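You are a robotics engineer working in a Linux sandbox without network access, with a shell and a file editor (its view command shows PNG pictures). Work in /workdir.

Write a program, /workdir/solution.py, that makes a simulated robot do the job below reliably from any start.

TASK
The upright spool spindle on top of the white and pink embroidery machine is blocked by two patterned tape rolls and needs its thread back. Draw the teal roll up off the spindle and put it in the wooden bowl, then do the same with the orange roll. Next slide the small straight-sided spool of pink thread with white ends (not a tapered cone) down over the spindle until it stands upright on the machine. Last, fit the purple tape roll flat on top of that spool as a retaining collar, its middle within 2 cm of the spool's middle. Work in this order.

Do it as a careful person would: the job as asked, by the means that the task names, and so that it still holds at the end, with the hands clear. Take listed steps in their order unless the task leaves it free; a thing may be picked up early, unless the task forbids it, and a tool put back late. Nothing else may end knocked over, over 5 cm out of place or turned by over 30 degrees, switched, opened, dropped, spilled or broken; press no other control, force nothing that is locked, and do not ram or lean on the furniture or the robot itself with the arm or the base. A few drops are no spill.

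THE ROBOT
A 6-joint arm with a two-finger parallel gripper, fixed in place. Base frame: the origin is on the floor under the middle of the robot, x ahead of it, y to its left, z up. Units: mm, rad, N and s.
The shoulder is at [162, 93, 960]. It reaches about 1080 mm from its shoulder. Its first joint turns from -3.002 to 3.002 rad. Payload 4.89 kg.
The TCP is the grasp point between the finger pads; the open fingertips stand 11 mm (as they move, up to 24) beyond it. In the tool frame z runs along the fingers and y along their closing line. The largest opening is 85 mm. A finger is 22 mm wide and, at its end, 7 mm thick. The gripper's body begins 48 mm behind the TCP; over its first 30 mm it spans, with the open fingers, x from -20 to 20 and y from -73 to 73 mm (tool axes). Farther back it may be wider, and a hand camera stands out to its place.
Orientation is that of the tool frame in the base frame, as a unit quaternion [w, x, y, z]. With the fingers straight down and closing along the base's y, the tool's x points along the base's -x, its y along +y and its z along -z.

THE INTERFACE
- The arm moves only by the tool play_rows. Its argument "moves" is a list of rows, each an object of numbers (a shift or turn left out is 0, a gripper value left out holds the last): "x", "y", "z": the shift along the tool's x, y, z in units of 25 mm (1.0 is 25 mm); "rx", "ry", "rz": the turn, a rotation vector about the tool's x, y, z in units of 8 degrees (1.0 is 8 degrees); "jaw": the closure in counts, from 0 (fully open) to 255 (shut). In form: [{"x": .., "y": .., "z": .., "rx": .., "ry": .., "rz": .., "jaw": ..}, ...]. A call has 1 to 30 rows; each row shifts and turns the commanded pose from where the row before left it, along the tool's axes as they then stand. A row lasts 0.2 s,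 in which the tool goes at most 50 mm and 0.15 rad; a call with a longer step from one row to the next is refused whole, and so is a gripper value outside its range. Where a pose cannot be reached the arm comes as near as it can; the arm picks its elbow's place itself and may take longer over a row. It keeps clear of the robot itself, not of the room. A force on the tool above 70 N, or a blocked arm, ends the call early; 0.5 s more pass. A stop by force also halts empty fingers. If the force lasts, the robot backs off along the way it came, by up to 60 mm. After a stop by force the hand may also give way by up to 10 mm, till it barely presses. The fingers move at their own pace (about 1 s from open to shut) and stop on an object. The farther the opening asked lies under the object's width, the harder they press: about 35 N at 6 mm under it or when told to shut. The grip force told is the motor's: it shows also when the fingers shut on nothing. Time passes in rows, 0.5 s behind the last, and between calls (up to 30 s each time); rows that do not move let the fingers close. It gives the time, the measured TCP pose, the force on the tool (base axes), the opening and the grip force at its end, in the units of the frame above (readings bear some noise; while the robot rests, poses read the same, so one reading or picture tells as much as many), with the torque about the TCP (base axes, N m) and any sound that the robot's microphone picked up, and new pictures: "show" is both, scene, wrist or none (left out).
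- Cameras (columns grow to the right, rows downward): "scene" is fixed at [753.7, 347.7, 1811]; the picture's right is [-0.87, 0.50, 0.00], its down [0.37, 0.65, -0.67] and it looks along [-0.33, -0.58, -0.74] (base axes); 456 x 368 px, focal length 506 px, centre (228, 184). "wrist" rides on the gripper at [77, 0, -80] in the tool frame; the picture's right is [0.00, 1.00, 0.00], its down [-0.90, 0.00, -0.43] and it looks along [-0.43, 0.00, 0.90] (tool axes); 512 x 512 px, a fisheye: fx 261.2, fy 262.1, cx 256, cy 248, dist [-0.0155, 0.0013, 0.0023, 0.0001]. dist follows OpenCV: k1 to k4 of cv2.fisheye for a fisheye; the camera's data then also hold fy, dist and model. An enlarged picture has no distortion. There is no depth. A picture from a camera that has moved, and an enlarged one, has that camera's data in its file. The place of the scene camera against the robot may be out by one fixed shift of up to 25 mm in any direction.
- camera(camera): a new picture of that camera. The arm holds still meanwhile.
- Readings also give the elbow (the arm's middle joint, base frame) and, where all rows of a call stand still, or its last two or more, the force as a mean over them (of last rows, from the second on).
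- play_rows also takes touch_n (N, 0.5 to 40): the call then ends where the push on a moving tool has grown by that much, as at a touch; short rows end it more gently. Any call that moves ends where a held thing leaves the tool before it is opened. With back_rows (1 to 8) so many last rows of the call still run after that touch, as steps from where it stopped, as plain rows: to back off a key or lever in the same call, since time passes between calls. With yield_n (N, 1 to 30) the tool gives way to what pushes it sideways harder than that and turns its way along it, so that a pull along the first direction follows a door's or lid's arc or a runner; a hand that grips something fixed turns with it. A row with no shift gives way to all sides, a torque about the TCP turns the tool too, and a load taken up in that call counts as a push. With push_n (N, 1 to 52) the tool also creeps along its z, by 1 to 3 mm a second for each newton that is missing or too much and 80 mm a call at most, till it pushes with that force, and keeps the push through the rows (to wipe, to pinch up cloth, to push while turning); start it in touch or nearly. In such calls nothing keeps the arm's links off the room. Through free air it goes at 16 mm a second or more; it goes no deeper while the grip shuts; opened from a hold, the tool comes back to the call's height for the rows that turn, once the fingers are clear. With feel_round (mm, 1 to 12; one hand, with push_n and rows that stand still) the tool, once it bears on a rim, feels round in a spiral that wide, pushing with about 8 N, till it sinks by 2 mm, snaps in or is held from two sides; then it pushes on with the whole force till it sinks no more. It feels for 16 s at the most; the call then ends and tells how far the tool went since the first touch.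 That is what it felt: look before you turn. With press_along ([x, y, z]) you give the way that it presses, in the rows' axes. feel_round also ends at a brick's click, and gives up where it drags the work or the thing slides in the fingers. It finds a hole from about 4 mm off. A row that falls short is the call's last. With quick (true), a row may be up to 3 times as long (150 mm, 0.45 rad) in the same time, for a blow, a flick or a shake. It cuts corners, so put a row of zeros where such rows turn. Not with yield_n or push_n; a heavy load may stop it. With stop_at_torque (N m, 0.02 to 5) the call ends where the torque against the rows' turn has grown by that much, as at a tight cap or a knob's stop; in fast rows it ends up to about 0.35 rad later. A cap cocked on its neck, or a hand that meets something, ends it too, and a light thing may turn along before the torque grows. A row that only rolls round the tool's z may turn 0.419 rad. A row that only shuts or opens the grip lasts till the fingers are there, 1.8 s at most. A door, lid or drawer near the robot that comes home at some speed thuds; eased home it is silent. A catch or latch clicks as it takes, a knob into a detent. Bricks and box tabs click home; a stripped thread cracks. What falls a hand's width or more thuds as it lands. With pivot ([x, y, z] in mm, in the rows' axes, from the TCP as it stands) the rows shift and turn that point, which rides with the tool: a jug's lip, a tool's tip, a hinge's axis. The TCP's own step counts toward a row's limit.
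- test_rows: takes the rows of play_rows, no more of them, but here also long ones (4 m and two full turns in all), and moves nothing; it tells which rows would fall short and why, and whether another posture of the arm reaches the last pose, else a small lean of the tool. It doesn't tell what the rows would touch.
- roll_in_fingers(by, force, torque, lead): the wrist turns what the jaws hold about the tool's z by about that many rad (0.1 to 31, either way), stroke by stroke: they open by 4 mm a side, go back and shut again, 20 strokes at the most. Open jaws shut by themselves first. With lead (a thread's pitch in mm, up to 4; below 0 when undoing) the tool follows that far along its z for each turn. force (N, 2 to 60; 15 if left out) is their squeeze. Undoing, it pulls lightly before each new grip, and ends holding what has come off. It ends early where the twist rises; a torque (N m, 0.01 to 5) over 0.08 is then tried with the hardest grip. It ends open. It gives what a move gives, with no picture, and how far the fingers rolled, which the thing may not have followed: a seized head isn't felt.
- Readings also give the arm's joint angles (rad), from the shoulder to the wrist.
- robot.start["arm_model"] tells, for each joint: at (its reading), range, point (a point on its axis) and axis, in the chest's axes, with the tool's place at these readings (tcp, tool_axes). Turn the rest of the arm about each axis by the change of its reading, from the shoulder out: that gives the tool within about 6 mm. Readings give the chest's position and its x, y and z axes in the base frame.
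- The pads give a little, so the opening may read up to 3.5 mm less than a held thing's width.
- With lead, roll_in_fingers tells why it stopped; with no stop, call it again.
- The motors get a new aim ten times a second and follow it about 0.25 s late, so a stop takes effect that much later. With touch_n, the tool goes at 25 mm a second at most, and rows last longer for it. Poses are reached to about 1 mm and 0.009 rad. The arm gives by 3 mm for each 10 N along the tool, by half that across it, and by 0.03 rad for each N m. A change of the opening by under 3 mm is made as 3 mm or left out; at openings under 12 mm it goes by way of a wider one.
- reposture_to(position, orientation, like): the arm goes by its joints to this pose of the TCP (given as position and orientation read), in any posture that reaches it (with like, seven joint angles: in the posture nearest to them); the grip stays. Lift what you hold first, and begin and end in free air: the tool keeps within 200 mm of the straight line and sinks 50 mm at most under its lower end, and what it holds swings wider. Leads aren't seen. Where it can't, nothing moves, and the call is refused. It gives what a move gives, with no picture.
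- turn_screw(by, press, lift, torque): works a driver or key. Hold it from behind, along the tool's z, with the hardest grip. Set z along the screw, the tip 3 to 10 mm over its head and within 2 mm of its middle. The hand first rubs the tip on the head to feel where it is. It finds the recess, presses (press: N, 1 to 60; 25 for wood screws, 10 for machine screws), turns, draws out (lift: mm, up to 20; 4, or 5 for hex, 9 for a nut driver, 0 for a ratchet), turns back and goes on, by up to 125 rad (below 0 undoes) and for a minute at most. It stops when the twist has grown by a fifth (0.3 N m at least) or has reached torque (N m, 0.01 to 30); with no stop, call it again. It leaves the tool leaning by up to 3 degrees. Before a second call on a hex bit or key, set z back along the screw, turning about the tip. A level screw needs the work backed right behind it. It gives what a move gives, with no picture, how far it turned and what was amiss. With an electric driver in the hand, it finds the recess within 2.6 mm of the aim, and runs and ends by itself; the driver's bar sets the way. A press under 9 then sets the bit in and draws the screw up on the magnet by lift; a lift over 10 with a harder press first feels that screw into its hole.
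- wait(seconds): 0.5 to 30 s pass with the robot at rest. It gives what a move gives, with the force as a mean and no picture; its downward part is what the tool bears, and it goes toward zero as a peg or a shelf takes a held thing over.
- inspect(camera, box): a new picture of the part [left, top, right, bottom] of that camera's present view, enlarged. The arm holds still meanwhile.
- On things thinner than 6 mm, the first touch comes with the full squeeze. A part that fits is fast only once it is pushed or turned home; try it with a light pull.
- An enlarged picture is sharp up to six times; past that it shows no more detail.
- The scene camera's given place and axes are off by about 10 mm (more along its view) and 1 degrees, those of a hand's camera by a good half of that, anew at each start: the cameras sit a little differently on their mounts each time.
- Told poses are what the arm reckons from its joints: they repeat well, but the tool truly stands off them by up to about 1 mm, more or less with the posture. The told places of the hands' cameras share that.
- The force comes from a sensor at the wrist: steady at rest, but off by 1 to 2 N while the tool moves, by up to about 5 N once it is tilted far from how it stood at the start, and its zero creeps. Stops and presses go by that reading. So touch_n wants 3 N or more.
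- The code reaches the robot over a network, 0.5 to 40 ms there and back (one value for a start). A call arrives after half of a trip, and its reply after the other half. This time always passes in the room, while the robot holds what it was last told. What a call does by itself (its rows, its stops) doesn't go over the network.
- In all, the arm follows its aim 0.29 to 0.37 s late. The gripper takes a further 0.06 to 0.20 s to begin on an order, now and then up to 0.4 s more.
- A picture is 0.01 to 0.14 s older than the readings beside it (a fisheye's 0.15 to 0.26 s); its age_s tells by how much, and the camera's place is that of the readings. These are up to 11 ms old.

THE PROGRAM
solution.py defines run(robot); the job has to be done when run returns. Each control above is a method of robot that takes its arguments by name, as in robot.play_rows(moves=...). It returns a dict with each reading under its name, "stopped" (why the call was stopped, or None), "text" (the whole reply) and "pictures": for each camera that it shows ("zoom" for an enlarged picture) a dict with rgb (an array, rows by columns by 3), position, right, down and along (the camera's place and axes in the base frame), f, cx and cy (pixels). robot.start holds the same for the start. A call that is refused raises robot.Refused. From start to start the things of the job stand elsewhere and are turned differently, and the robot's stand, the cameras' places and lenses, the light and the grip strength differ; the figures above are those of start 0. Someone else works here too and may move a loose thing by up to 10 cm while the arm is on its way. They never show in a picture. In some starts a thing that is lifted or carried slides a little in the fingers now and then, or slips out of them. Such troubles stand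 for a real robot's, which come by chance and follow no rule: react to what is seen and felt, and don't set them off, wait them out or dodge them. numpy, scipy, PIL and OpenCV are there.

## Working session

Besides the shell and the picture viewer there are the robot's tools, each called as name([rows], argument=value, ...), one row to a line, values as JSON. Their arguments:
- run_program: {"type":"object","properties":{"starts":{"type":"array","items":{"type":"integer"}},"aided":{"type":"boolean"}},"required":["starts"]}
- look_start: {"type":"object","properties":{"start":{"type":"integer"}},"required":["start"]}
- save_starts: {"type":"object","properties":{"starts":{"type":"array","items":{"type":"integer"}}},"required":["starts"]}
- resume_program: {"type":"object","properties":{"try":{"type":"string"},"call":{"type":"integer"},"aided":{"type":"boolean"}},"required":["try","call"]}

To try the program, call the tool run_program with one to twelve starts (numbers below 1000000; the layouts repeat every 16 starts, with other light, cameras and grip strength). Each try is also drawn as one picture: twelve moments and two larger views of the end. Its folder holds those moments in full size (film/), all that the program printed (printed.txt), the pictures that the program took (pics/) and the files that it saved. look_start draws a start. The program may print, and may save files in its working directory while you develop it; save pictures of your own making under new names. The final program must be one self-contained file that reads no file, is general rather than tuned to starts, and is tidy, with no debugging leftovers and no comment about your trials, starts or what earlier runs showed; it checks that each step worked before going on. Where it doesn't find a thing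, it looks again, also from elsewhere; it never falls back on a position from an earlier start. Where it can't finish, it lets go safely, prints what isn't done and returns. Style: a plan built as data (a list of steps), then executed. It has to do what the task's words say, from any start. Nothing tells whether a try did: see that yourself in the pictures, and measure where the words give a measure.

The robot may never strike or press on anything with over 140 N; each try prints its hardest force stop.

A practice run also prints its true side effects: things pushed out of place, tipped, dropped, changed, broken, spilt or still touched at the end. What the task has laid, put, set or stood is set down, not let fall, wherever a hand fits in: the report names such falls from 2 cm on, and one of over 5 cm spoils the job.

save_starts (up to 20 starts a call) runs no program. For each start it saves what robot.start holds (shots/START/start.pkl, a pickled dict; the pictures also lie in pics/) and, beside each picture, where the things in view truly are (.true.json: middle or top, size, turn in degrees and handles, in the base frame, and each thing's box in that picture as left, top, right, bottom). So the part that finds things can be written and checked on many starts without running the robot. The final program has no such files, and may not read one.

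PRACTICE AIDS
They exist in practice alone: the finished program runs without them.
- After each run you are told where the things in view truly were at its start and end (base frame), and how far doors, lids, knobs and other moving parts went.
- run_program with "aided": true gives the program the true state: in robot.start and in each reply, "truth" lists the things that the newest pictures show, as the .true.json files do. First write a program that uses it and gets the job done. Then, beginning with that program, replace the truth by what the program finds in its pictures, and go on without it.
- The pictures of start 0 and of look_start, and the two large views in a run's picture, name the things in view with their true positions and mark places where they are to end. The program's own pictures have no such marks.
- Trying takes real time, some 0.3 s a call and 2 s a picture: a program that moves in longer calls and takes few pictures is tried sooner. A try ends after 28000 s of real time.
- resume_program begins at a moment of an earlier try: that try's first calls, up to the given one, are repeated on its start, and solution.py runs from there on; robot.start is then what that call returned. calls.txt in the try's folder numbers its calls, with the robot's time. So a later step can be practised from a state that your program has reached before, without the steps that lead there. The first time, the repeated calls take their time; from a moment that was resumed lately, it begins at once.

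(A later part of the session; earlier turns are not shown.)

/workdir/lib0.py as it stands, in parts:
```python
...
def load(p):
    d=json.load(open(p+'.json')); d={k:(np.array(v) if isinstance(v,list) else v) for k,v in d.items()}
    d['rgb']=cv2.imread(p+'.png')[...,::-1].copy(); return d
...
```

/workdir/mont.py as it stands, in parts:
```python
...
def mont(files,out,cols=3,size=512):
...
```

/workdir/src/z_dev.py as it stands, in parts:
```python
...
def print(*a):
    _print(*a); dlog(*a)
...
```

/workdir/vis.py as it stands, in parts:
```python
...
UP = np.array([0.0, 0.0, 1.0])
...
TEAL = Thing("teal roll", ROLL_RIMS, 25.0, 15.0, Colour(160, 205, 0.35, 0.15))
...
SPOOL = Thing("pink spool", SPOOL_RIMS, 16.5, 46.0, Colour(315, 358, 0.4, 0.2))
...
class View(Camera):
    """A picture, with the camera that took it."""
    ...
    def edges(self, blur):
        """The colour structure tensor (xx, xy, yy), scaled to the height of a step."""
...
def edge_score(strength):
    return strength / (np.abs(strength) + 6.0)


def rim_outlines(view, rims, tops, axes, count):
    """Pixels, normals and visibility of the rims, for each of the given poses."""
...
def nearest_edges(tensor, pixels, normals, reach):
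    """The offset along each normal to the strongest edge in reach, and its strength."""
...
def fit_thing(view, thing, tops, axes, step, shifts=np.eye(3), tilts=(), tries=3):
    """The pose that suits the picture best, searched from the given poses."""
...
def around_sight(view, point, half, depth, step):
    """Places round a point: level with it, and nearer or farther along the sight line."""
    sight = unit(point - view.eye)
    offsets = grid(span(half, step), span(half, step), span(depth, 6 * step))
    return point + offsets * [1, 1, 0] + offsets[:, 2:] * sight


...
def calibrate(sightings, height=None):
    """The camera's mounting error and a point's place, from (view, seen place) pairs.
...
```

run_program(starts=[1], aided=true)

```text
start 1: the program ran to its end; ended at 340 s after 269 calls; force stops 0; side effects: none; picture: runs/006_start1/film.png
truly, at the start (base frame, mm): washi tape middle [730.0, -10.0, 1177.0], turned 90.0 degrees; bead bowl middle [726.0, -325.0, 906.0], turned 169.0 degrees; washi tape middle [730.0, -10.0, 1162.0], turned 90.0 degrees; embroidery thread spool middle [463.0, -270.0, 903.0], turned 52.0 degrees; embroidery machine spool pin top [730.0, -8.0, 1155.0], turned -90.0 degrees; washi tape middle [510.0, -396.0, 887.0], turned -149.0 degrees
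truly, at the end (base frame, mm): bead bowl middle [726.0, -325.0, 906.0], turned 169.0 degrees; embroidery thread spool middle [729.0, -7.0, 1178.0], turned 52.0 degrees; embroidery machine spool pin top [730.0, -8.0, 1155.0], turned -90.0 degrees; washi tape middle [512.0, -394.0, 887.0], turned -150.0 degrees; yarn winder spindle middle [580.0, -548.0, 950.0], turned to 0.0 degrees (shut 0.0, open 360.0); embroidery machine power switch middle [465.0, -93.0, 903.0], turned to -25.0 degrees (shut -25.0, open 25.0); yarn winder crank middle [580.0, -720.0, 1003.0], turned to 0.0 degrees (shut 0.0, open 360.0); embroidery machine handwheel middle [720.0, -140.0, 1090.0], turned to 0.0 degrees (shut 0.0, open 360.0); yarn winder swift middle [850.0, -528.0, 1096.0], turned to -0.0 degrees (shut 0.0, open 360.0); yarn skein middle [850.0, -528.0, 1105.0], turned -90.0 degrees
truly, parts that move: embroidery machine handwheel turns from 0 (shut) to 360 (open) degrees: 0 at the start, 0 to 0 on the way, 0 at the end; embroidery machine foot lever turns from 0 (shut) to 50 (open) degrees: 0 at the start, 0 to 0 on the way, 0 at the end; embroidery machine sew button slides from 0 (shut) to 4 (open) mm: -0 at the start, -0 to -0 on the way, -0 at the end; embroidery machine hoop carriage slides from -2 (shut) to 170 (open) mm: 0 at the start, 0 to 0 on the way, 0 at the end; yarn winder swift turns from 0 (shut) to 360 (open) degrees: -0 at the start, -0 to -0 on the way, -0 at the end; yarn winder spindle turns from 0 (shut) to 360 (open) degrees: 0 at the start, 0 to 0 on the way, 0 at the end; embroidery machine power switch turns from -25 (shut) to 25 (open) degrees: -25 at the start, -25 to -25 on the way, -25 at the end; embroidery machine needle bar slides from -1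 (shut) to 21 (open) mm: -0 at the start, -0 to -0 on the way, -0 at the end
find the machine
calibrate the hand's camera
  camera shift [0.1 2.  8.2], largest misfit 0.15
find the things on the bench
put the teal roll in the bowl
put the orange roll in the bowl
measure the bare spindle
  spindle [ 730.6   -6.8 1154.7] score 0.60
slide the pink spool onto the spindle
  the pink spool is off its seat by [ 0.3 -0.2 37.9]
  the pink spool is off its seat by [-0.4 -0.5 53.9]
  the pink spool is off its seat by [-0.2  0.  54. ]
  pink spool: 1.1 off the spindle's axis, 1.0 high, tilted by 1.6
fit the purple roll on top of the spool
  the fingers did not close on the purple roll
  the fingers did not close on the purple roll
  the fingers did not close on the purple roll
NOT DONE: fit the purple roll on top of the spool; take the hand away
```

```bash
cd /workdir && cut -c1-230 runs/006_start1/dev.txt | grep -v "^      #[0-9]* play_rows [0-9]* \[.*\] [0-9.]* \[[^]]*\]$" | head -230
```

```text
find the machine
      #4 camera 0 None None None taken
      truth (' tape', [730.0, -10.0, 1177.0], 0) (' bowl', [726.0, -325.0, 906.0], 0) (' tape', [730.0, -10.0, 1162.0], 0) ('spool', [463.0, -270.0, 903.0], 0) (' tape', [510.0, -396.0, 887.0], 0)
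     examine ('#6', 'teal roll', array([ 864.6,    6.5, 1101.8]), (array([ 719.9,  -13.4, 1192.2]), 0.4, 0.89)) (0.5s)
calibrate the hand's camera
      #29 play_rows 15 [730.9, -8.6, 1208.1] 34.0 [0.8, -0.3, 0.5] stopped in row 12: the force on the tool changed by as much as was asked; the commanded pose now lies on the r
  camera shift [0.1 2.  8.2], largest misfit 0.15
find the things on the bench
      #38 camera 0 None None None taken
     examine ('#40', "yarn winder's disc", array([ 580.4, -543.1,  935.5]), (array([ 580.7, -544.9,  939.6]), 0.0, 0.9)) (0.2s)
     examine ('#42', 'wooden bowl', array([ 726.6, -324.9,  931.7]), (array([ 721.3, -323.3,  938.6]), 0.0, 0.9)) (0.2s)
     examine ('#44', 'pink spool', array([  844.3, -1012.3,   924.6]), None) (0.3s)
     examine ('#46', 'purple roll', array([ 510.2, -396.6,  893.3]), (array([ 511.5, -392.8,  903.9]), 0.4, 0.99)) (0.3s)
      #49 camera 0 None None None taken
      #52 camera 0 None None None taken
      #55 camera 0 None None None taken
      #58 camera 0 None None None taken
      #61 camera 0 None None None taken
      #65 camera 0 None None None taken
     examine ('#67', 'pink spool', array([ 463.4, -259.6,  924. ]), (array([ 463.6, -272.9,  920.5]), 1.9, 0.97)) (0.3s)
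put the teal roll in the bowl
     cheapest (array([ 730.6,   -8.9, 1193.8]), array([0., 0., 0.]), array([ 21.4,  28.8, 296.4])) (0.0s)
     examine ('#71', 'teal roll', array([ 730.6,   -8.9, 1184.7]), (array([ 729.2,   -8.9, 1188.1]), 0.2, 0.97)) (0.3s)
     cheapest (array([ 729.2,   -8.9, 1197.2]), array([0., 0., 0.]), array([ 24.8,  28.6, 299.8])) (0.0s)
     examine ('#75', 'teal roll', array([ 729.2,   -8.9, 1188.1]), (array([ 729.4,   -8.8, 1186. ]), 0.0, 0.93)) (0.3s)
      truth (' tape', [729.0, -9.0, 1251.0], 1)
     look_at_held ('#79', (array([-0.1,  0.6, 12.2]), 179.6, 0.98), array([ 728.6,   -8.5, 1251.5])) (0.2s)
     cheapest (array([ 718.5, -323.9,  920. ]), array([ 0., -8.,  0.]), array([67.5,  2.6, 19.8])) (0.7s)
      truth (' tape', [712.0, -325.0, 974.0], 8)
     look_at_held ('#83', (array([-0.1,  0.5, 12.1]), 179.5, 0.98), array([ 711.3, -324.1,  974.8])) (0.2s)
      #85 camera 0 None None None taken
     examine ('#87', 'wooden bowl', array([ 721.3, -323.3,  938.6]), (array([ 724.3, -324. ,  931.2]), 0.0, 0.58)) (0.2s)
     cheapest (array([ 721.5, -324.6,  914.9]), array([ 0., -8.,  0.]), array([65.2,  3.7, 14.7])) (0.7s)
      #89 play_rows 26 [721.0, -325.0, 915.5] 50.0 [-0.4, 0.6, 0.5] stopped in row 26: the force on the tool changed by as much as was asked; the commanded pose now lies on the r
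      truth (' tape', [725.0, -325.0, 892.0], 0)
     examine ('#94', 'teal roll', array([ 722.8, -324.5,  903.6]), (array([ 724. , -324.4,  902.5]), 0.2, 0.99)) (0.3s)
put the orange roll in the bowl
     cheapest (array([ 730.6,   -8.9, 1178.8]), array([0., 0., 0.]), array([  6.4,  19. , 281.4])) (0.0s)
     examine ('#100', 'orange roll', array([ 730.6,   -8.9, 1169.7]), (array([ 729.1,   -9. , 1173.1]), 0.1, 0.86)) (0.3s)
     cheapest (array([ 729.1,   -9. , 1182.2]), array([0., 0., 0.]), array([  9.9,  22.3, 284.9])) (0.0s)
     examine ('#108', 'orange roll', array([ 729.1,   -9. , 1173.1]), (array([ 729.3,   -9.1, 1171.1]), 0.1, 0.91)) (0.2s)
      truth (' tape', [729.0, -9.0, 1238.0], 1)
     look_at_held ('#112', (array([-0.6,  0.5, 11.2]), 179.3, 0.91), array([ 728.7,   -8.3, 1238.3])) (0.2s)
     cheapest (array([ 723.6, -324.5,  926.2]), array([0., 0., 0.]), array([48.3,  9.7, 26.9])) (0.7s)
      truth (' tape', [726.0, -324.0, 982.0], 1)
     look_at_held ('#117', (array([-0.8,  0.8, 11.2]), 179.2, 0.95), array([ 725.4, -323.2,  982.4])) (0.2s)
      #119 camera 0 None None None taken
     examine ('#121', 'wooden bowl', array([ 724.3, -324. ,  931.2]), (array([ 724.8, -323.7,  931.3]), 0.0, 0.62)) (0.2s)
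     cheapest (array([ 723.9, -324.5,  926.2]), array([0., 0., 0.]), array([48.1,  9.4, 26.9])) (0.8s)
      #123 play_rows 26 [724.4, -324.6, 926.8] 50.0 [0.6, 0.8, 0.2] stopped in row 26: the force on the tool changed by as much as was asked; the commanded pose now lies on the r
      truth (' tape', [725.0, -325.0, 907.0], 0)
     examine ('#128', 'orange roll', array([ 725.2, -323.7,  915.6]), (array([ 724.7, -323.8,  917.7]), 0.2, 1.0)) (0.3s)
measure the bare spindle
  spindle [ 730.6   -6.8 1154.7] score 0.60
slide the pink spool onto the spindle
     cheapest (array([ 463.6, -272.9,  904.6]), array([0., 0., 0.]), array([83.6, 57.7,  3.4])) (0.0s)
      #144 camera 0 None None None taken
     examine ('#146', 'wooden bowl', array([ 646.6, -278.8,  931.7]), None) (0.2s)
     examine ('#148', 'pink spool', array([ 463.6, -272.9,  920.5]), (array([ 463.5, -269. ,  926.3]), 1.6, 0.97)) (0.3s)
     cheapest (array([ 463.5, -269. ,  910.3]), array([0., 0., 0.]), array([82. , 63.5,  9.2])) (0.0s)
     examine ('#156', 'pink spool', array([ 463.5, -269. ,  926.3]), (array([ 464.7, -268.9,  924.6]), 1.3, 0.97)) (0.2s)
      truth ('spool', [463.0, -269.0, 979.0], 1)
     look_at_held ('#160', (array([ -1.2,   0.8, -14.8]), 178.9, 0.93), array([ 465.1, -268.4,  977.2])) (0.2s)
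      truth ('spool', [729.0, -8.0, 1257.0], 1)
     look_at_held ('#164', (array([ -1.2,   0.7, -14.3]), 179.1, 0.85), array([ 730.7,   -6.8, 1255.4])) (0.2s)
      truth ('spool', [729.0, -7.0, 1245.0], 1)
     look_at_held ('#167', (array([ -1.3,   0.6, -14.2]), 179.0, 0.82), array([ 730.8,   -6.8, 1243.4])) (0.2s)
      #168 play_rows 24 [729.2, -7.7, 1224.4] 32.8 [0.5, -0.2, -0.1] stopped in row 12: the force on the tool changed by as much as was asked; the commanded pose now lies on the r
      truth ('spool', [729.0, -8.0, 1217.0], 1)
     look_at_held ('#170', (array([ -1.2,   0.8, -14.5]), 179.0, 0.83), array([ 730.9,   -7. , 1215.6])) (0.2s)
  the pink spool is off its seat by [ 0.3 -0.2 37.9]
      truth ('spool', [727.0, -8.0, 1245.0], 1)
     look_at_held ('#173', (array([ -1.2,   1.1, -14.5]), 179.0, 0.84), array([ 729.6,   -6.4, 1243.9])) (0.2s)
      truth ('spool', [729.0, -8.0, 1245.0], 1)
     look_at_held ('#177', (array([ -0.9,   1. , -14.7]), 179.0, 0.82), array([ 730.8,   -6.8, 1243.9])) (0.2s)
      #178 play_rows 24 [728.9, -8.3, 1240.0] 32.8 [0.2, 0.0, 0.8] stopped in row 7: the force on the tool changed by as much as was asked; the commanded pose now lies on the ro
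      truth ('spool', [728.0, -8.0, 1233.0], 1)
     look_at_held ('#180', (array([ -1. ,   0.8, -14.6]), 179.0, 0.79), array([ 730.1,   -7.4, 1231.6])) (0.2s)
  the pink spool is off its seat by [-0.4 -0.5 53.9]
      truth ('spool', [728.0, -8.0, 1245.0], 1)
     look_at_held ('#183', (array([ -1.1,   0.9, -14.2]), 179.0, 0.82), array([ 729.8,   -7.4, 1243.5])) (0.2s)
     look_at_held ('#186', (array([ -1. ,   0.6, -14.6]), 179.0, 0.8), array([ 730.7,   -6.9, 1243.5])) (0.2s)
      #187 play_rows 24 [729.0, -7.6, 1240.1] 32.8 [0.9, -0.1, 0.6] stopped in row 7: the force on the tool changed by as much as was asked; the commanded pose now lies on the ro
     look_at_held ('#189', (array([ -1.1,   0.9, -14.6]), 179.0, 0.78), array([ 730.5,   -6.7, 1231.6])) (0.2s)
  the pink spool is off its seat by [-0.2  0.  54. ]
     look_at_held ('#192', (array([ -1.1,   0.9, -14.5]), 179.0, 0.81), array([ 730.8,   -6.9, 1243.2])) (0.2s)
      truth ('spool', [729.0, -8.0, 1246.0], 1)
     look_at_held ('#199', (array([ -1. ,   0.6, -14.6]), 179.0, 0.78), array([ 730.6,   -7.1, 1244. ])) (0.2s)
      #200 play_rows 24 [730.4, -6.9, 1185.2] 32.8 [0.2, 0.0, 0.1] stopped in row 24: the force on the tool changed by as much as was asked; the commanded pose now lies on the r
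      truth ('spool', [730.0, -7.0, 1178.0], 1)
     look_at_held ('#202', (array([ -1. ,   0.7, -14.5]), 178.8, 0.78), array([ 731.8,   -6.1, 1176.7])) (0.2s)
      truth ('spool', [729.0, -7.0, 1178.0], 0)
     examine ('#207', 'pink spool', array([ 730.6,   -6.8, 1200.7]), (array([ 729.7,   -6.2, 1201.6]), 1.6, 0.88)) (0.3s)
  pink spool: 1.1 off the spindle's axis, 1.0 high, tilted by 1.6
fit the purple roll on top of the spool
     cheapest (array([ 511.5, -392.8,  913. ]), array([-20.,   0.,   0.]), array([ 23.4, 117.6,  15.7])) (0.0s)
      #212 camera 0 None None None taken
     examine ('#214', 'wooden bowl', array([ 706.6, -446.8,  931.7]), None) (0.1s)
     examine ('#216', 'purple roll', array([ 511.5, -392.8,  903.9]), (array([ 509.4, -394.3,  898.4]), 0.3, 0.99)) (0.2s)
     cheapest (array([ 509.4, -394.3,  907.5]), array([-30.,   0.,   0.]), array([ 31. , 110.1,  10.1])) (0.0s)
     cheapest (array([ 509.4, -394.3,  907.5]), array([-30.,   0.,   0.]), array([ 31. , 110.1,  10.1])) (0.0s)
      #219 camera 0 None None None taken
     examine ('#221', 'wooden bowl', array([ 862.6, -162.8,  931.7]), None) (0.1s)
     examine ('#223', 'purple roll', array([ 509.4, -394.3,  898.4]), (array([ 509.7, -394.1,  898.2]), 0.4, 0.99)) (0.2s)
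     cheapest (array([ 509.7, -394.1,  907.3]), array([-30.,   0.,   0.]), array([ 30.7, 109.7,   9.9])) (0.0s)
     examine ('#231', 'purple roll', array([ 509.7, -394.1,  898.2]), (array([ 509.9, -394.3,  896.2]), 0.2, 0.99)) (0.2s)
  the fingers did not close on the purple roll
     cheapest (array([ 509.7, -394.1,  907.3]), array([-30.,   0.,   0.]), array([ 30.7, 109.7,   9.9])) (0.0s)
      #238 camera 0 None None None taken
      truth (' tape', [511.0, -395.0, 887.0], 0)
     examine ('#240', 'wooden bowl', array([ 854.6, -162.8,  931.7]), None) (0.2s)
     examine ('#242', 'purple roll', array([ 509.7, -394.1,  898.2]), (array([ 510.2, -393.4,  897.8]), 0.4, 0.99)) (0.3s)
     cheapest (array([ 510.2, -393.4,  906.9]), array([-30.,   0.,   0.]), array([ 30.6, 109.1,   9.6])) (0.0s)
     examine ('#247', 'purple roll', array([ 510.2, -393.4,  897.8]), (array([ 510.5, -393.3,  896.3]), 0.2, 0.99)) (0.2s)
  the fingers did not close on the purple roll
     cheapest (array([ 510.2, -393.4,  906.9]), array([-30.,   0.,   0.]), array([ 30.6, 109.1,   9.6])) (0.0s)
      #254 camera 0 None None None taken
      truth (' tape', [512.0, -394.0, 887.0], 0)
     examine ('#256', 'wooden bowl', array([ 854.6, -158.8,  931.7]), (array([ 885.4, -151. ,  924.7]), 0.0, 0.45)) (0.2s)
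     examine ('#258', 'purple roll', array([ 510.2, -393.4,  897.8]), (array([ 510.9, -392.7,  898.2]), 0.4, 0.99)) (0.3s)
     cheapest (array([ 510.9, -392.7,  907.3]), array([-30.,   0.,   0.]), array([ 30.5, 152.5,  10. ])) (0.0s)
     examine ('#266', 'purple roll', array([ 510.9, -392.7,  898.2]), (array([ 511.1, -392.5,  896.2]), 0.3, 1.0)) (0.3s)
  the fingers did not close on the purple roll
NOT DONE: fit the purple roll on top of the spool; take the hand away
```

View /workdir/runs/006_start1/film.png

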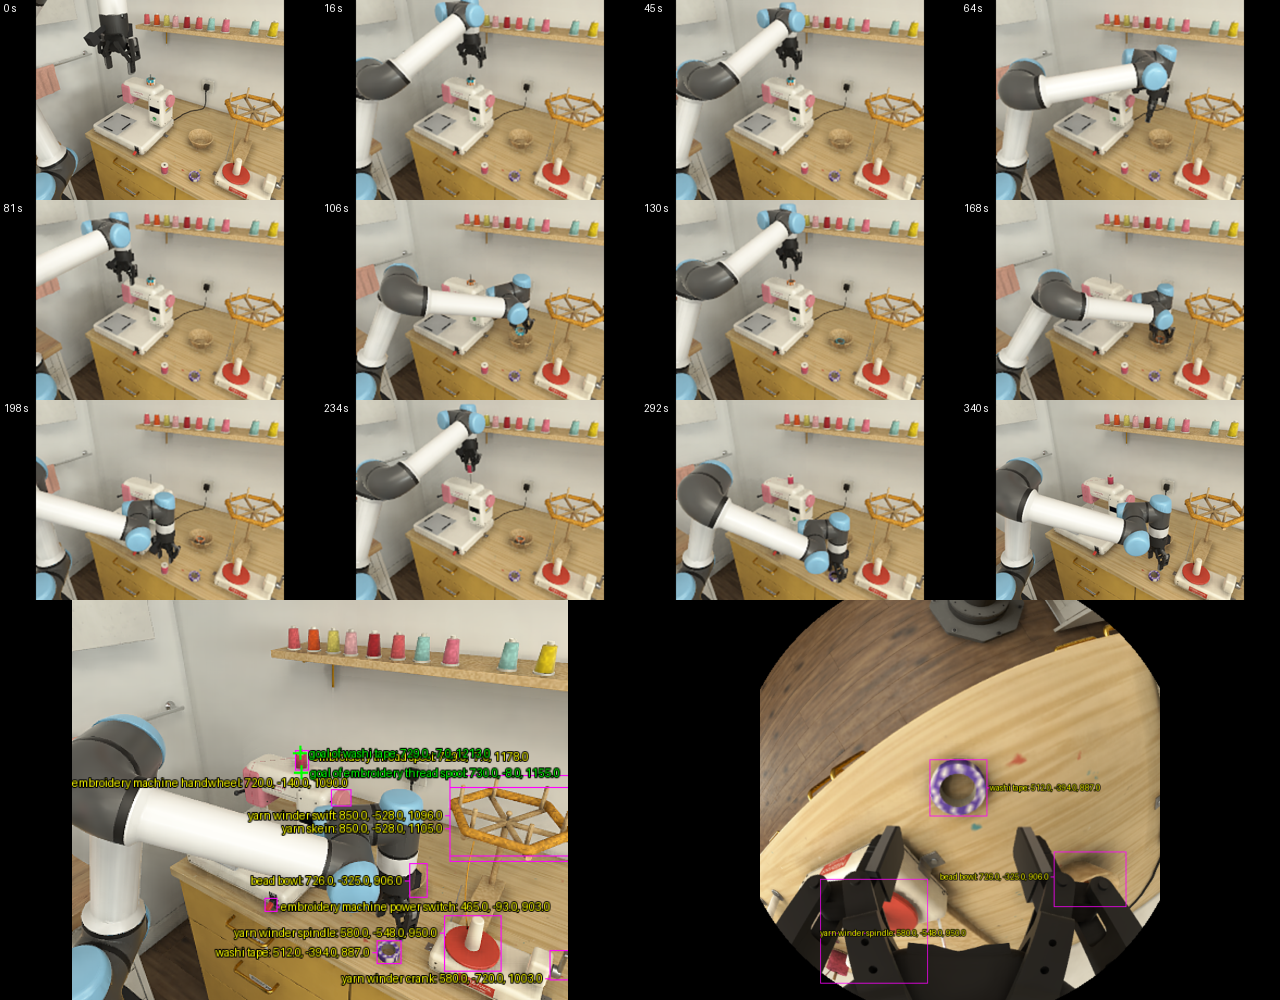

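```bash
cd /workdir && ls runs/006_start1/pics | grep png | tr '\n' ' ' && cat runs/006_start1/calls.txt | head -40 && cat lib0.py | head -40 && cat mont.py
```

```text
000_scene.png 000_wrist.png 004_wrist.png 007_zoom.png 012_zoom.png 015_zoom.png 019_zoom.png 022_zoom.png 026_zoom.png 030_zoom.png 040_zoom.png 045_wrist.png 047_zoom.png 050_zoom.png 052_zoom.png 054_zoom.png 058_wrist.png 061_wrist.png 065_wrist.png 069_wrist.png 073_wrist.png 078_wrist.png 080_zoom.png 085_zoom.png 090_zoom.png 095_zoom.png 100_zoom.png 102_wrist.png 104_zoom.png 112_zoom.png 120_zoom.png 129_zoom.png 133_zoom.png 139_zoom.png 141_wrist.png 143_zoom.png 152_zoom.png 157_zoom.png 160_zoom.png 164_zoom.png 171_wrist.png 173_zoom.png 175_zoom.png 184_zoom.png 188_zoom.png 193_zoom.png 196_zoom.png 199_zoom.png 202_zoom.png 207_zoom.png 210_zoom.png 213_zoom.png 216_zoom.png 219_zoom.png 223_zoom.png 230_zoom.png 234_zoom.png 239_zoom.png 244_wrist.png 247_zoom.png 249_zoom.png 252_wrist.png 254_zoom.png 256_zoom.png 265_zoom.png 272_wrist.png 274_zoom.png 276_zoom.png 282_zoom.png 289_wrist.png 291_zoom.png 293_zoom.png 302_zoom.png 1 1.6 s play_rows
2 3.2 s play_rows
3 4.2 s wait
4 4.3 s camera
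5 5.4 s wait
6 5.5 s inspect
7 6.8 s play_rows
8 9.5 s play_rows
9 10.5 s wait
10 10.5 s inspect
11 12.2 s play_rows
12 13.2 s wait
13 13.2 s inspect
14 15.0 s play_rows
15 16.0 s wait
16 16.0 s inspect
17 19.5 s play_rows
18 20.6 s wait
19 20.6 s inspect
20 26.7 s play_rows
21 27.7 s wait
22 27.8 s inspect
23 31.3 s play_rows
24 32.3 s wait
25 32.3 s inspect
26 34.3 s play_rows
27 35.2 s play_rows
28 36.0 s play_rows
29 39.0 s play_rows
30 39.9 s play_rows
31 41.4 s play_rows
32 42.7 s play_rows
33 43.7 s wait
34 43.7 s inspect
35 45.2 s play_rows
36 48.2 s play_rows
37 49.2 s wait
38 49.2 s camera
39 50.2 s wait
40 50.3 s inspect
import json, cv2, numpy as np, pickle
def load(p):
    d=json.load(open(p+'.json')); d={k:(np.array(v) if isinstance(v,list) else v) for k,v in d.items()}
    d['rgb']=cv2.imread(p+'.png')[...,::-1].copy(); return d
def project(pic,P):
    d=np.asarray(P,float)-pic['position']
    x,y,z=d@pic['right'],d@pic['down'],d@pic['along']
    if pic.get('model')=='fisheye':
        r=np.hypot(x,y)+1e-9; t=np.arctan2(r,z); k=pic['dist']
        td=t*(1+k[0]*t**2+k[1]*t**4+k[2]*t**6+k[3]*t**8)
        return np.stack([pic['cx']+pic['f']*td*x/r,pic['cy']+pic['fy']*td*y/r],-1)
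    return np.stack([pic['cx']+pic['f']*x/z,pic['cy']+pic['f']*y/z],-1)
def ray(pic,uv):
    x=(uv[0]-pic['cx'])/pic['f']; y=(uv[1]-pic['cy'])/pic.get('fy',pic['f'])
    if pic.get('model')=='fisheye':
        td=np.hypot(x,y); t=td; k=pic['dist']
        for _ in range(8): t=td/(1+k[0]*t**2+k[1]*t**4+k[2]*t**6+k[3]*t**8)
        x,y,z=x/td*np.sin(t),y/td*np.sin(t),np.cos(t)
    else: z=1
    d=x*pic['right']+y*pic['down']+z*pic['along']; return d/np.linalg.norm(d)
def tri(obs):
    A=np.zeros((3,3)); b=np.zeros(3)
    for pic,uv,off in obs:
        d=ray(pic,uv); M=np.eye(3)-np.outer(d,d); A+=M; b+=M@(pic['position']-off)
    P=np.linalg.solve(A,b); return P,[round(float(np.linalg.norm(np.cross(ray(p,uv),P+off-p['position']))),1) for p,uv,off in obs]
def ortho(pic,c,half,res):
    g=np.arange(-half,half+1e-6,res); X,Y=np.meshgrid(g,g)
    uv=project(pic,np.stack([c[0]+X,c[1]+Y,np.full_like(X,c[2])],-1)).astype(np.float32)
    return cv2.remap(pic['rgb'],uv[...,0],uv[...,1],cv2.INTER_LINEAR)
import sys, cv2, numpy as np
def mont(files,out,cols=3,size=512):
    ims=[]
    for f in files:
        im=cv2.imread(f) if isinstance(f,str) else f
        s=size/max(im.shape[:2]); im=cv2.resize(im,None,fx=s,fy=s,interpolation=cv2.INTER_AREA if s<1 else cv2.INTER_CUBIC)
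        c=np.zeros((size,size,3),np.uint8); c[:im.shape[0],:im.shape[1]]=im[:size,:size]
        if isinstance(f,str): cv2.putText(c,'/'.join(f.split('/')[-3::2]),(3,14),0,0.45,(0,255,0),1)
        ims.append(c)
    while len(ims)%cols: ims.append(np.zeros_like(ims[0]))
    cv2.imwrite(out,np.vstack([np.hstack(ims[i:i+cols]) for i in range(0,len(ims),cols)]))
if __name__=='__main__':
    mont(sys.argv[4:],sys.argv[1],int(sys.argv[2]),int(sys.argv[3]))
```

```bash
cd /workdir && cat > lib1.py <<'EOF'
import glob, os, re
from lib0 import load
from vis import *
np.set_printoptions(precision=2, suppress=True, linewidth=200)
class Run:
    def __init__(s, d):
        s.d = d if d.startswith('runs') else 'runs/'+d
        calls=[l.split() for l in open(s.d+'/calls.txt')]
        ns=[int(c[0]) for c in calls if c[-1] in('camera','inspect')]
        fs=sorted(f[:-4] for f in glob.glob(s.d+'/pics/*.png') if not os.path.basename(f).startswith('000_'))
        fs.sort(key=lambda f:int(os.path.basename(f).split('_')[0]))
        s.files=dict(zip(ns,fs)); s.m=np.zeros(6); s.g=np.ones(3)
        t=open(s.d+'/dev.txt').read() if os.path.exists(s.d+'/dev.txt') else ''
        m=re.findall(r'MOUNT (.*)',t)
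        if m:
            v=np.array(m[-1].split(),float); s.m=v[:6]; s.g=v[6:9]
    def view(s,n,m=None): return View(load(s.files[n]), s.m if m is None else m, s.g)
def draw(view, rims, top, axis, scale=2, col=(0,255,0), im=None):
    if im is None: im=cv2.resize((view.rgb[...,::-1]*255).astype(np.uint8),None,fx=scale,fy=scale,interpolation=cv2.INTER_CUBIC)
    p,n,sh=rim_outlines(view,rims,np.array(top,float)[None],np.array(axis,float)[None],60)
    for q in p[0][sh[0]]: cv2.circle(im,tuple(int(round(v)) for v in (q+0.5)*scale-0.5),1,col,-1)
    return im
EOF
cat > t.py <<'EOF'
from lib1 import *
from mont import mont
r=Run('006_start1'); print(len(r.files), list(r.files))
S=[]
for n in (13,16,19,22,25,34):
    v=r.view(n); top=np.array([725,-10,1190.]); f=fit_thing(v,TEAL,around_sight(v,top,20,20,1.5),UP,1.5); S.append((v,f.top)); print(n,f.top,f.quality)
m,top,mis=calibrate(S,1184.7); print(m,top,mis)
open(r.d+'/dev.txt','a').write('MOUNT '+' '.join(map(str,list(m)+[1,1,1]))+'\n')
r=Run('006_start1')
ims=[]
for n,top in ((148,[463,-269.5,926]),(156,[463.6,-269,926]),(167,[729.3,-7,1268]),(207,[729.5,-7,1201])):
    v=r.view(n); f=fit_thing(v,SPOOL,around_sight(v,np.array(top,float),4,6,1),UP,1,tilts=np.eye(3)[:2]); print(n,f,v.eye)
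    ims.append(draw(v,SPOOL.rims,f.top,f.axis))
mont(ims,'m.png',2,800)
EOF
python3 t.py
```

```text
71 [4, 6, 10, 13, 16, 19, 22, 25, 34, 38, 40, 42, 44, 46, 49, 52, 55, 58, 61, 65, 67, 71, 75, 79, 83, 85, 87, 94, 100, 108, 112, 117, 119, 121, 128, 132, 135, 138, 144, 146, 148, 156, 160, 164, 167, 170, 173, 177, 180, 183, 186, 189, 192, 199, 202, 207, 212, 214, 216, 219, 221, 223, 231, 238, 240, 242, 247, 254, 256, 258, 266]
13 [ 723.56   -9.04 1195.28] 0.953125
16 [ 724.21  -11.23 1195.  ] 0.9427083333333334
19 [ 730.38  -15.47 1194.58] 0.9583333333333334
22 [ 728.42   -3.11 1194.43] 0.9270833333333334
25 [ 724.1    -9.82 1194.24] 0.984375
34 [ 724.26   -9.78 1192.8 ] 0.9375
[ 0.12  1.99  8.26  0.    0.   -0.01] [ 730.6    -8.91 1184.7 ] 0.15327796973757118
148 Fit(top=array([ 463.56, -269.04,  926.27]), axis=array([-0.03, -0.  ,  1.  ]), quality=np.float64(0.9742489270386266)) [ 393.04 -272.42 1052.28]
156 Fit(top=array([ 464.65, -268.9 ,  924.59]), axis=array([-0.02,  0.  ,  1.  ]), quality=np.float64(0.9699570815450643)) [ 392.19 -268.68  982.13]
167 Fit(top=array([ 730.65,   -6.67, 1266.41]), axis=array([-0.,  0.,  1.]), quality=np.float64(0.8326180257510729)) [ 659.08   -6.6  1325.34]
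207 Fit(top=array([ 729.74,   -6.16, 1201.65]), axis=array([-0.03,  0.  ,  1.  ]), quality=np.float64(0.875)) [ 661.67   -7.05 1333.04]
```

View /workdir/m.png

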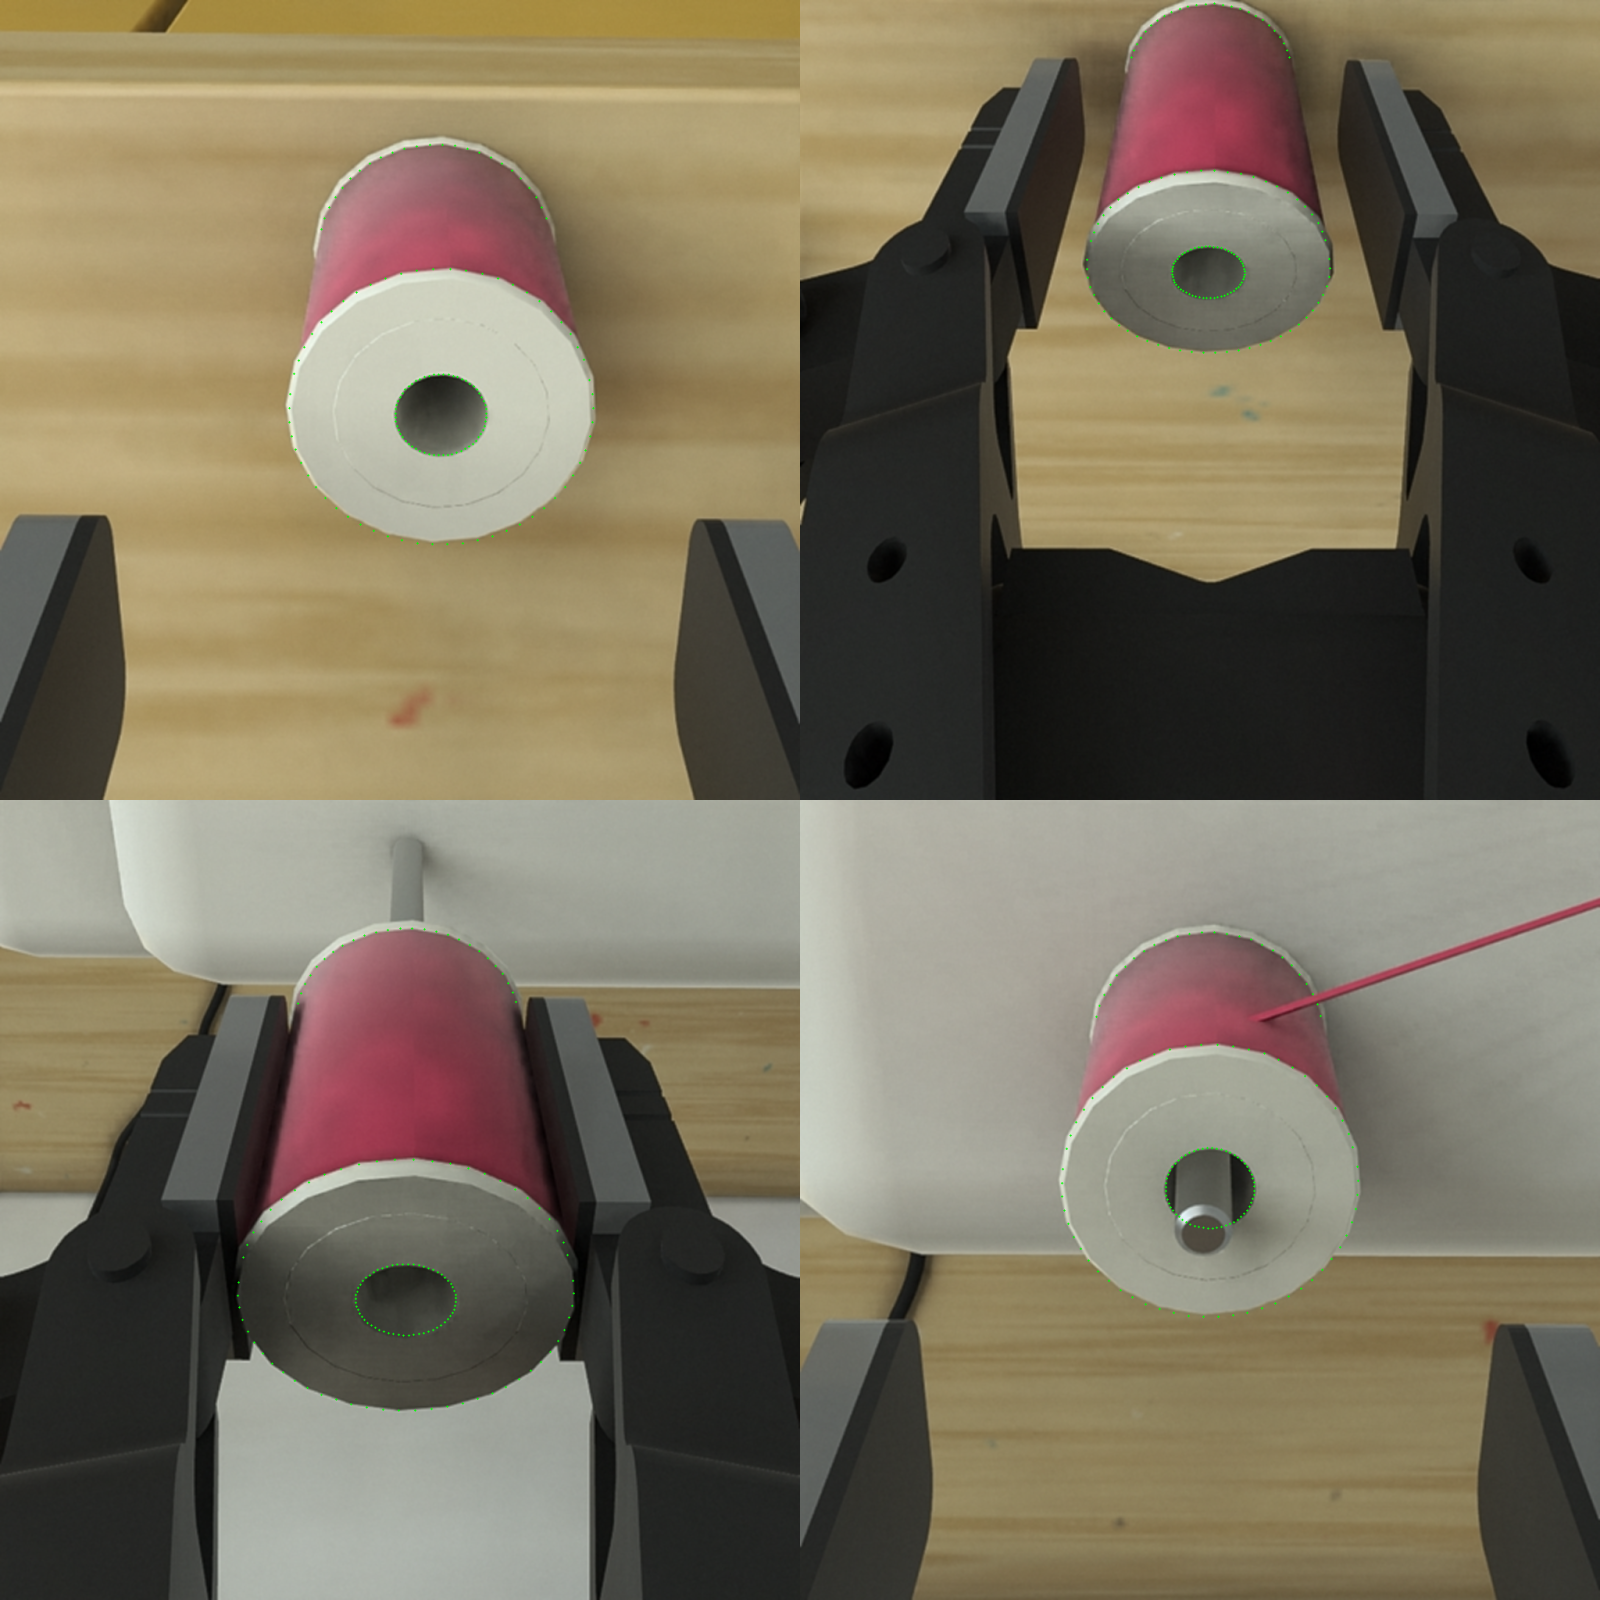

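```bash
cd /workdir && cat > joint.py <<'EOF'
from lib1 import *
def joint(groups, rims_of, p0, verbose=True, width=2.5):
    """groups: list of (views, top0, free_z). rims_of(p)->rims"""
    x=np.concatenate([p0]+[g[1] for g in groups]).astype(float); n=len(p0)
    T={id(v):v.edges(1.0) for g in groups for v in g[0]}
    def outl(x,v,i): 
        return [a[0] for a in rim_outlines(v,rims_of(x[:n]),x[n+3*i:n+3*i+3][None],UP[None],120)]
    x0=x.copy()
    for it in range(8):
        obs=[]
        for i,g in enumerate(groups):
            for v in g[0]:
                p,nn,sh=outl(x,v,i); o,s=nearest_edges(T[id(v)],p,nn,width+(2 if it<2 else 0)); obs.append((v,i,p,nn,o,edge_score(s)*sh))
        def mis(x):
            r=[w*(((outl(x,v,i)[0]-p)*nn).sum(-1)-o) for v,i,p,nn,o,w in obs]
            r+= [[(0.01 if g[2] else 100)*(x[n+3*i+2]-g[1][2])] for i,g in enumerate(groups)]+[0.3*(x[:n]-x0[:n])]
            return np.concatenate(r)
        res=least_squares(mis,x,loss='cauchy',f_scale=0.7); x=res.x
    if verbose:
        print('params',x[:n],'tops',x[n:].reshape(-1,3))
        for v,i,p,nn,o,w in obs:
            k=len(o)//120; print('  ',[ (round(float(np.average(o[j*120:(j+1)*120],weights=w[j*120:(j+1)*120]+1e-9)),2), round(float(w[j*120:(j+1)*120].sum()))) for j in range(k)])
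    return x
EOF
cat > t.py <<'EOF'
from joint import *
r=Run('006_start1')
V=r.view
print('roll')
joint([([V(n) for n in (13,16,19,22,25,34,71,75)],[730.6,-8.9,1184.7],False),([V(100),V(108)],[730.6,-8.9,1169.7],False),([V(n) for n in (46,216,223,231)],[511,-394,894.7],False)],
  lambda p:[(p[0],0,0),(p[1],0,-1),(p[2],p[3],1)],[15.5,24.4,24.4,15])
print('spool')
joint([([V(n) for n in (67,148,156)],[463.8,-269,925.7],False),([V(207)],[730,-6,1200.7],False)],
  lambda p:[(p[0],0,0),(p[1],0,-1),(p[1],p[2],1),(p[3],46-p[2],1),(p[1],46,1)],[4.8,16.1,1.8,15.4])
print('spool free z')
joint([([V(n) for n in (67,148,156)],[463.8,-269,925.7],True),([V(207)],[730,-6,1200.7],True)],
  lambda p:[(p[0],0,0),(p[1],0,-1),(p[1],p[2],1),(p[3],p[4]-p[2],1),(p[1],p[4],1)],[4.8,16.1,1.8,15.4,46])
print('bowl')
joint([([V(n) for n in (42,87,121)],[726,-324,931.7],True)],lambda p:[(p[0],0,0)],[63.5])
EOF
python3 t.py
```

```text
roll
params [15.8  24.35 24.67 14.54] tops [[ 730.68   -8.88 1184.63]
 [ 730.62   -9.   1169.7 ]
 [ 511.05 -394.99  894.7 ]]
   [(-0.03, 86), (-0.0, 51), (-0.28, 39)]
   [(-0.05, 84), (-0.01, 48), (-0.13, 41)]
   [(-0.01, 89), (-0.29, 49), (-0.07, 37)]
   [(0.1, 89), (-0.52, 53), (0.46, 31)]
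   [(0.02, 88), (0.18, 53), (-0.28, 40)]
   [(-0.02, 77), (0.37, 51), (-0.04, 39)]
   [(0.02, 90), (-0.35, 53), (0.28, 38)]
   [(0.07, 76), (0.16, 52), (0.08, 37)]
   [(-0.07, 90), (0.05, 50), (-0.11, 29)]
   [(-0.07, 82), (0.46, 48), (-0.07, 28)]
   [(0.07, 98), (-0.64, 55), (0.38, 36)]
   [(-0.1, 98), (0.02, 59), (-0.47, 35)]
   [(0.01, 97), (-0.22, 59), (0.1, 35)]
   [(-0.0, 94), (0.31, 58), (-0.0, 34)]
spool
params [ 4.89 16.05  1.9  15.68] tops [[ 464.01 -269.05  925.36]
 [ 730.25   -6.16 1200.7 ]]
   [(0.17, 106), (-0.22, 45), (0.53, 46), (0.49, 39), (0.82, 35)]
   [(-0.02, 99), (-0.19, 51), (-0.23, 43), (0.06, 42), (0.22, 39)]
   [(-0.06, 79), (0.71, 50), (-0.06, 43), (-0.38, 40), (0.2, 32)]
   [(-0.11, 78), (-0.16, 46), (-0.42, 42), (-0.02, 38), (0.7, 29)]
spool free z
params [ 4.9  16.05  1.8  16.41 43.09] tops [[ 464.03 -269.03  925.3 ]
 [ 730.33   -6.15 1200.58]]
   [(0.18, 106), (-0.29, 45), (0.55, 46), (-0.04, 39), (0.48, 39)]
   [(-0.02, 99), (-0.25, 51), (-0.37, 43), (0.25, 40), (0.61, 42)]
   [(-0.03, 79), (0.61, 50), (-0.11, 43), (-1.08, 38), (-0.38, 40)]
   [(-0.11, 78), (-0.19, 45), (-0.65, 42), (0.38, 37), (0.47, 37)]
bowl
params [64.51] tops [[ 726.91 -324.16  928.24]]
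   [(-0.05, 80)]
   [(0.1, 55)]
   [(0.16, 55)]
```

```bash
cd /workdir && python3 - <<'EOF'
import json,glob
S=set()
for f in sorted(glob.glob('shots/*/pics/*scene*.true.json')):
    d=json.load(open(f))
    d=d if isinstance(d,list) else d.get('things',d)
    for t in d:
        if 'size' in t: S.add((t['name'],tuple(t['size'])))
for s in sorted(S): print(s)
EOF
cat > t.py <<'EOF'
from lib1 import *
from mont import mont
r=Run('006_start1')
ims=[]
for n in (42,87,121,128):
    v=r.view(n); im=draw(v,[(62,0,0),(65,0,0)],[726.7,-324,931.7],UP); ims.append(im)
mont(ims,'m.png',2,700)
EOF
python3 t.py
```

```text
('bead bowl', (130.0, 124.0, 52.0))
('embroidery machine spool pin', (36.0, 36.0))
('embroidery thread spool', (33.0, 33.0, 46.0))
('washi tape', (50.0, 43.0, 15.0))
```

View /workdir/m.png

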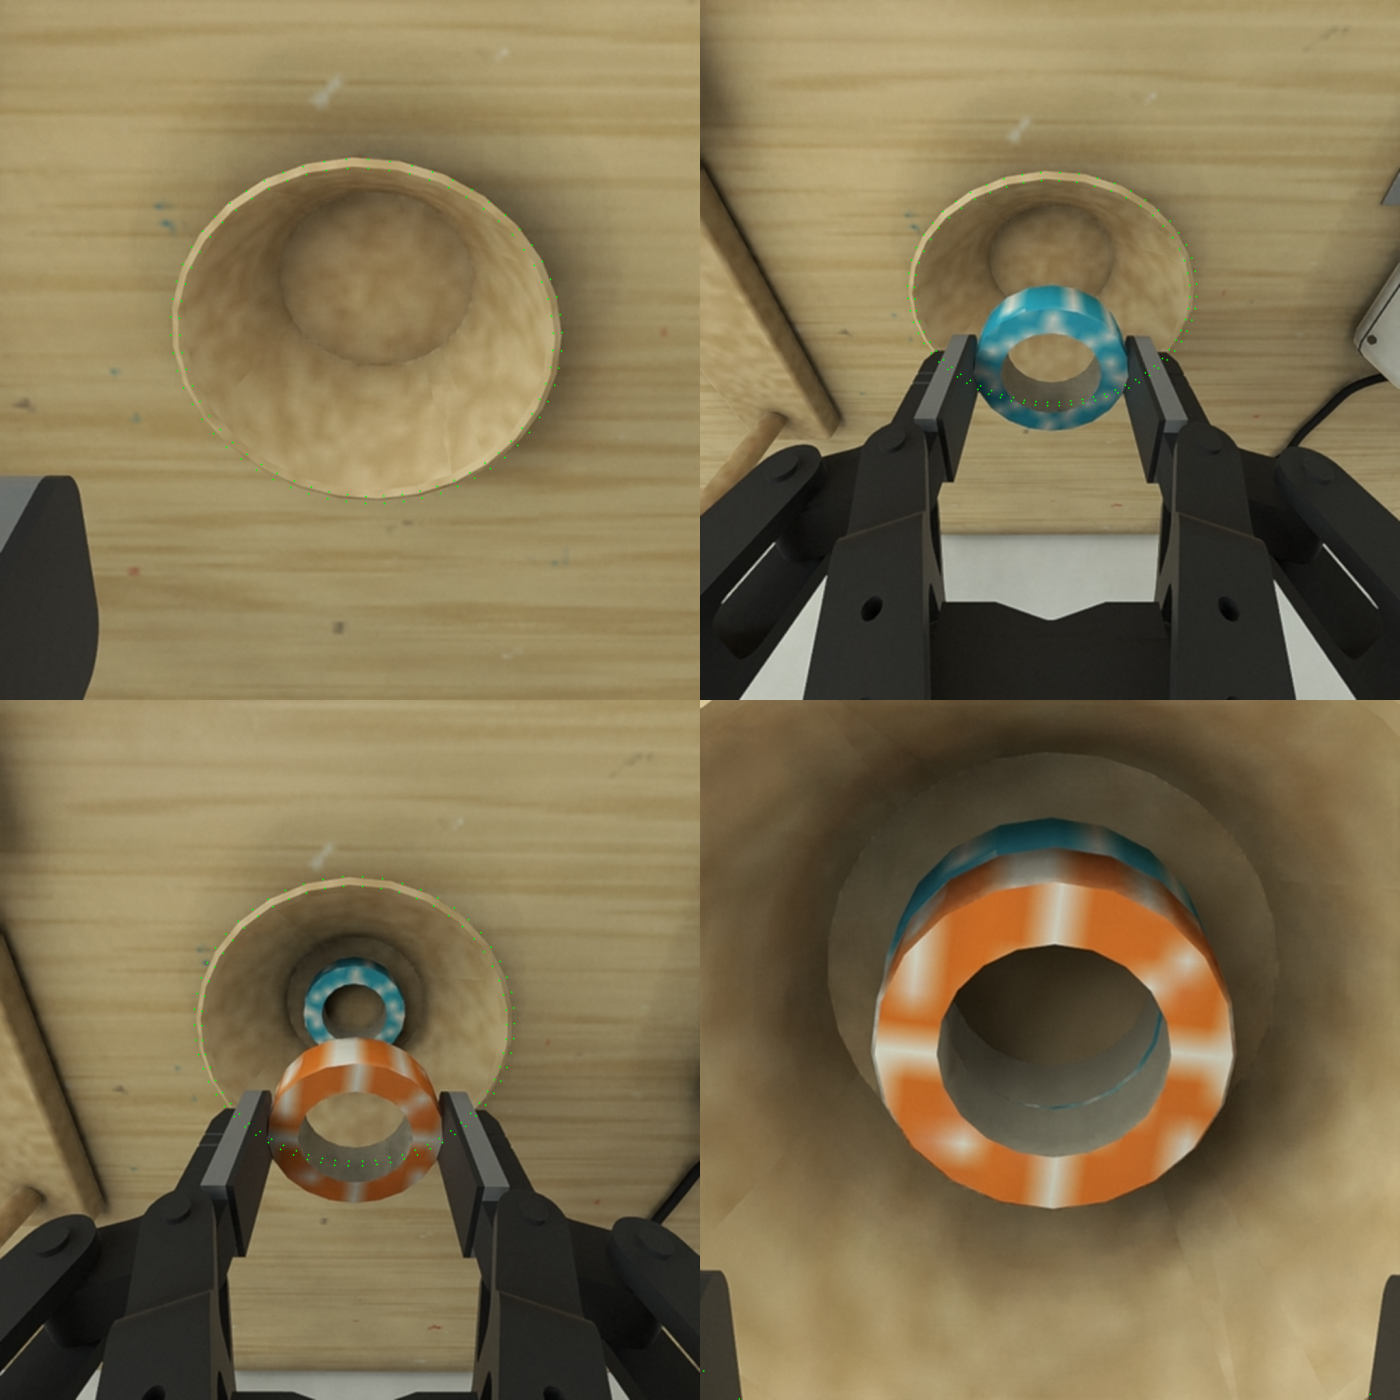

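```bash
cd /workdir && grep -n "#23[0-5] \|#24[7-9] \|#26[6-9] " runs/006_start1/dev.txt | cut -c1-200; grep -h "opening" runs/003_start1/printed.txt | head; python3 -c "
import json
d=json.load(open('shots/1/pics/000_scene.true.json'));print(json.dumps(d)[:2500])"
```

```text
202:      #232 play_rows 1 [509.5, -394.2, 907.5] 43.3 [0.5, 0.5, 0.6]
203:      #233 play_rows 1 [509.5, -394.2, 907.5] 65.1 [0.1, 0.4, 0.1]
204:      #234 play_rows 5 [509.3, -393.9, 981.7] 65.1 [-0.3, -0.4, 0.0]
206:      #235 play_rows 1 [509.3, -393.9, 981.5] 65.1 [-0.2, 0.0, -0.2]
218:      #248 play_rows 1 [510.6, -393.6, 906.5] 43.3 [-0.4, 0.6, 0.4]
219:      #249 play_rows 1 [510.6, -393.6, 906.5] 65.1 [-0.4, 0.6, 0.2]
237:      #267 play_rows 1 [511.1, -393.3, 907.1] 43.3 [0.1, 0.1, -0.4]
238:      #268 play_rows 1 [511.1, -393.3, 907.0] 65.1 [0.0, 0.1, -0.2]
239:      #269 play_rows 6 [510.6, -392.6, 982.7] 65.1 [0.3, 0.4, -0.3]
{"time_s": 0.0, "things": [{"name": "washi tape", "centre": [730.0, -10.0, 1177.0], "size": [50.0, 43.0, 15.0], "yaw": 90.0, "tilt": 0, "foot_top_z": [1170.0, 1185.0], "box": [203, 142, 220, 153]}, {"name": "bead bowl", "centre": [726.0, -325.0, 906.0], "size": [130.0, 124.0, 52.0], "yaw": 169.0, "tilt": 0, "foot_top_z": [880.0, 932.0], "box": [280, 237, 326, 274]}, {"name": "washi tape", "centre": [730.0, -10.0, 1162.0], "size": [50.0, 43.0, 15.0], "yaw": 90.0, "tilt": 0, "foot_top_z": [1155.0, 1170.0], "box": [203, 150, 220, 158]}, {"name": "embroidery thread spool", "centre": [463.0, -270.0, 903.0], "size": [33.0, 33.0, 46.0], "yaw": 52.0, "tilt": 0, "foot_top_z": [880.0, 926.0], "box": [230, 298, 243, 322]}, {"name": "embroidery machine spool pin", "top": [730.0, -8.0, 1155.0], "size": [36.0, 36.0], "yaw": -90.0}, {"name": "washi tape", "centre": [510.0, -396.0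, 887.0], "size": [50.0, 43.0, 15.0], "yaw": -149.0, "tilt": 0, "foot_top_z": [880.0, 895.0], "box": [281, 314, 302, 335]}]}
```

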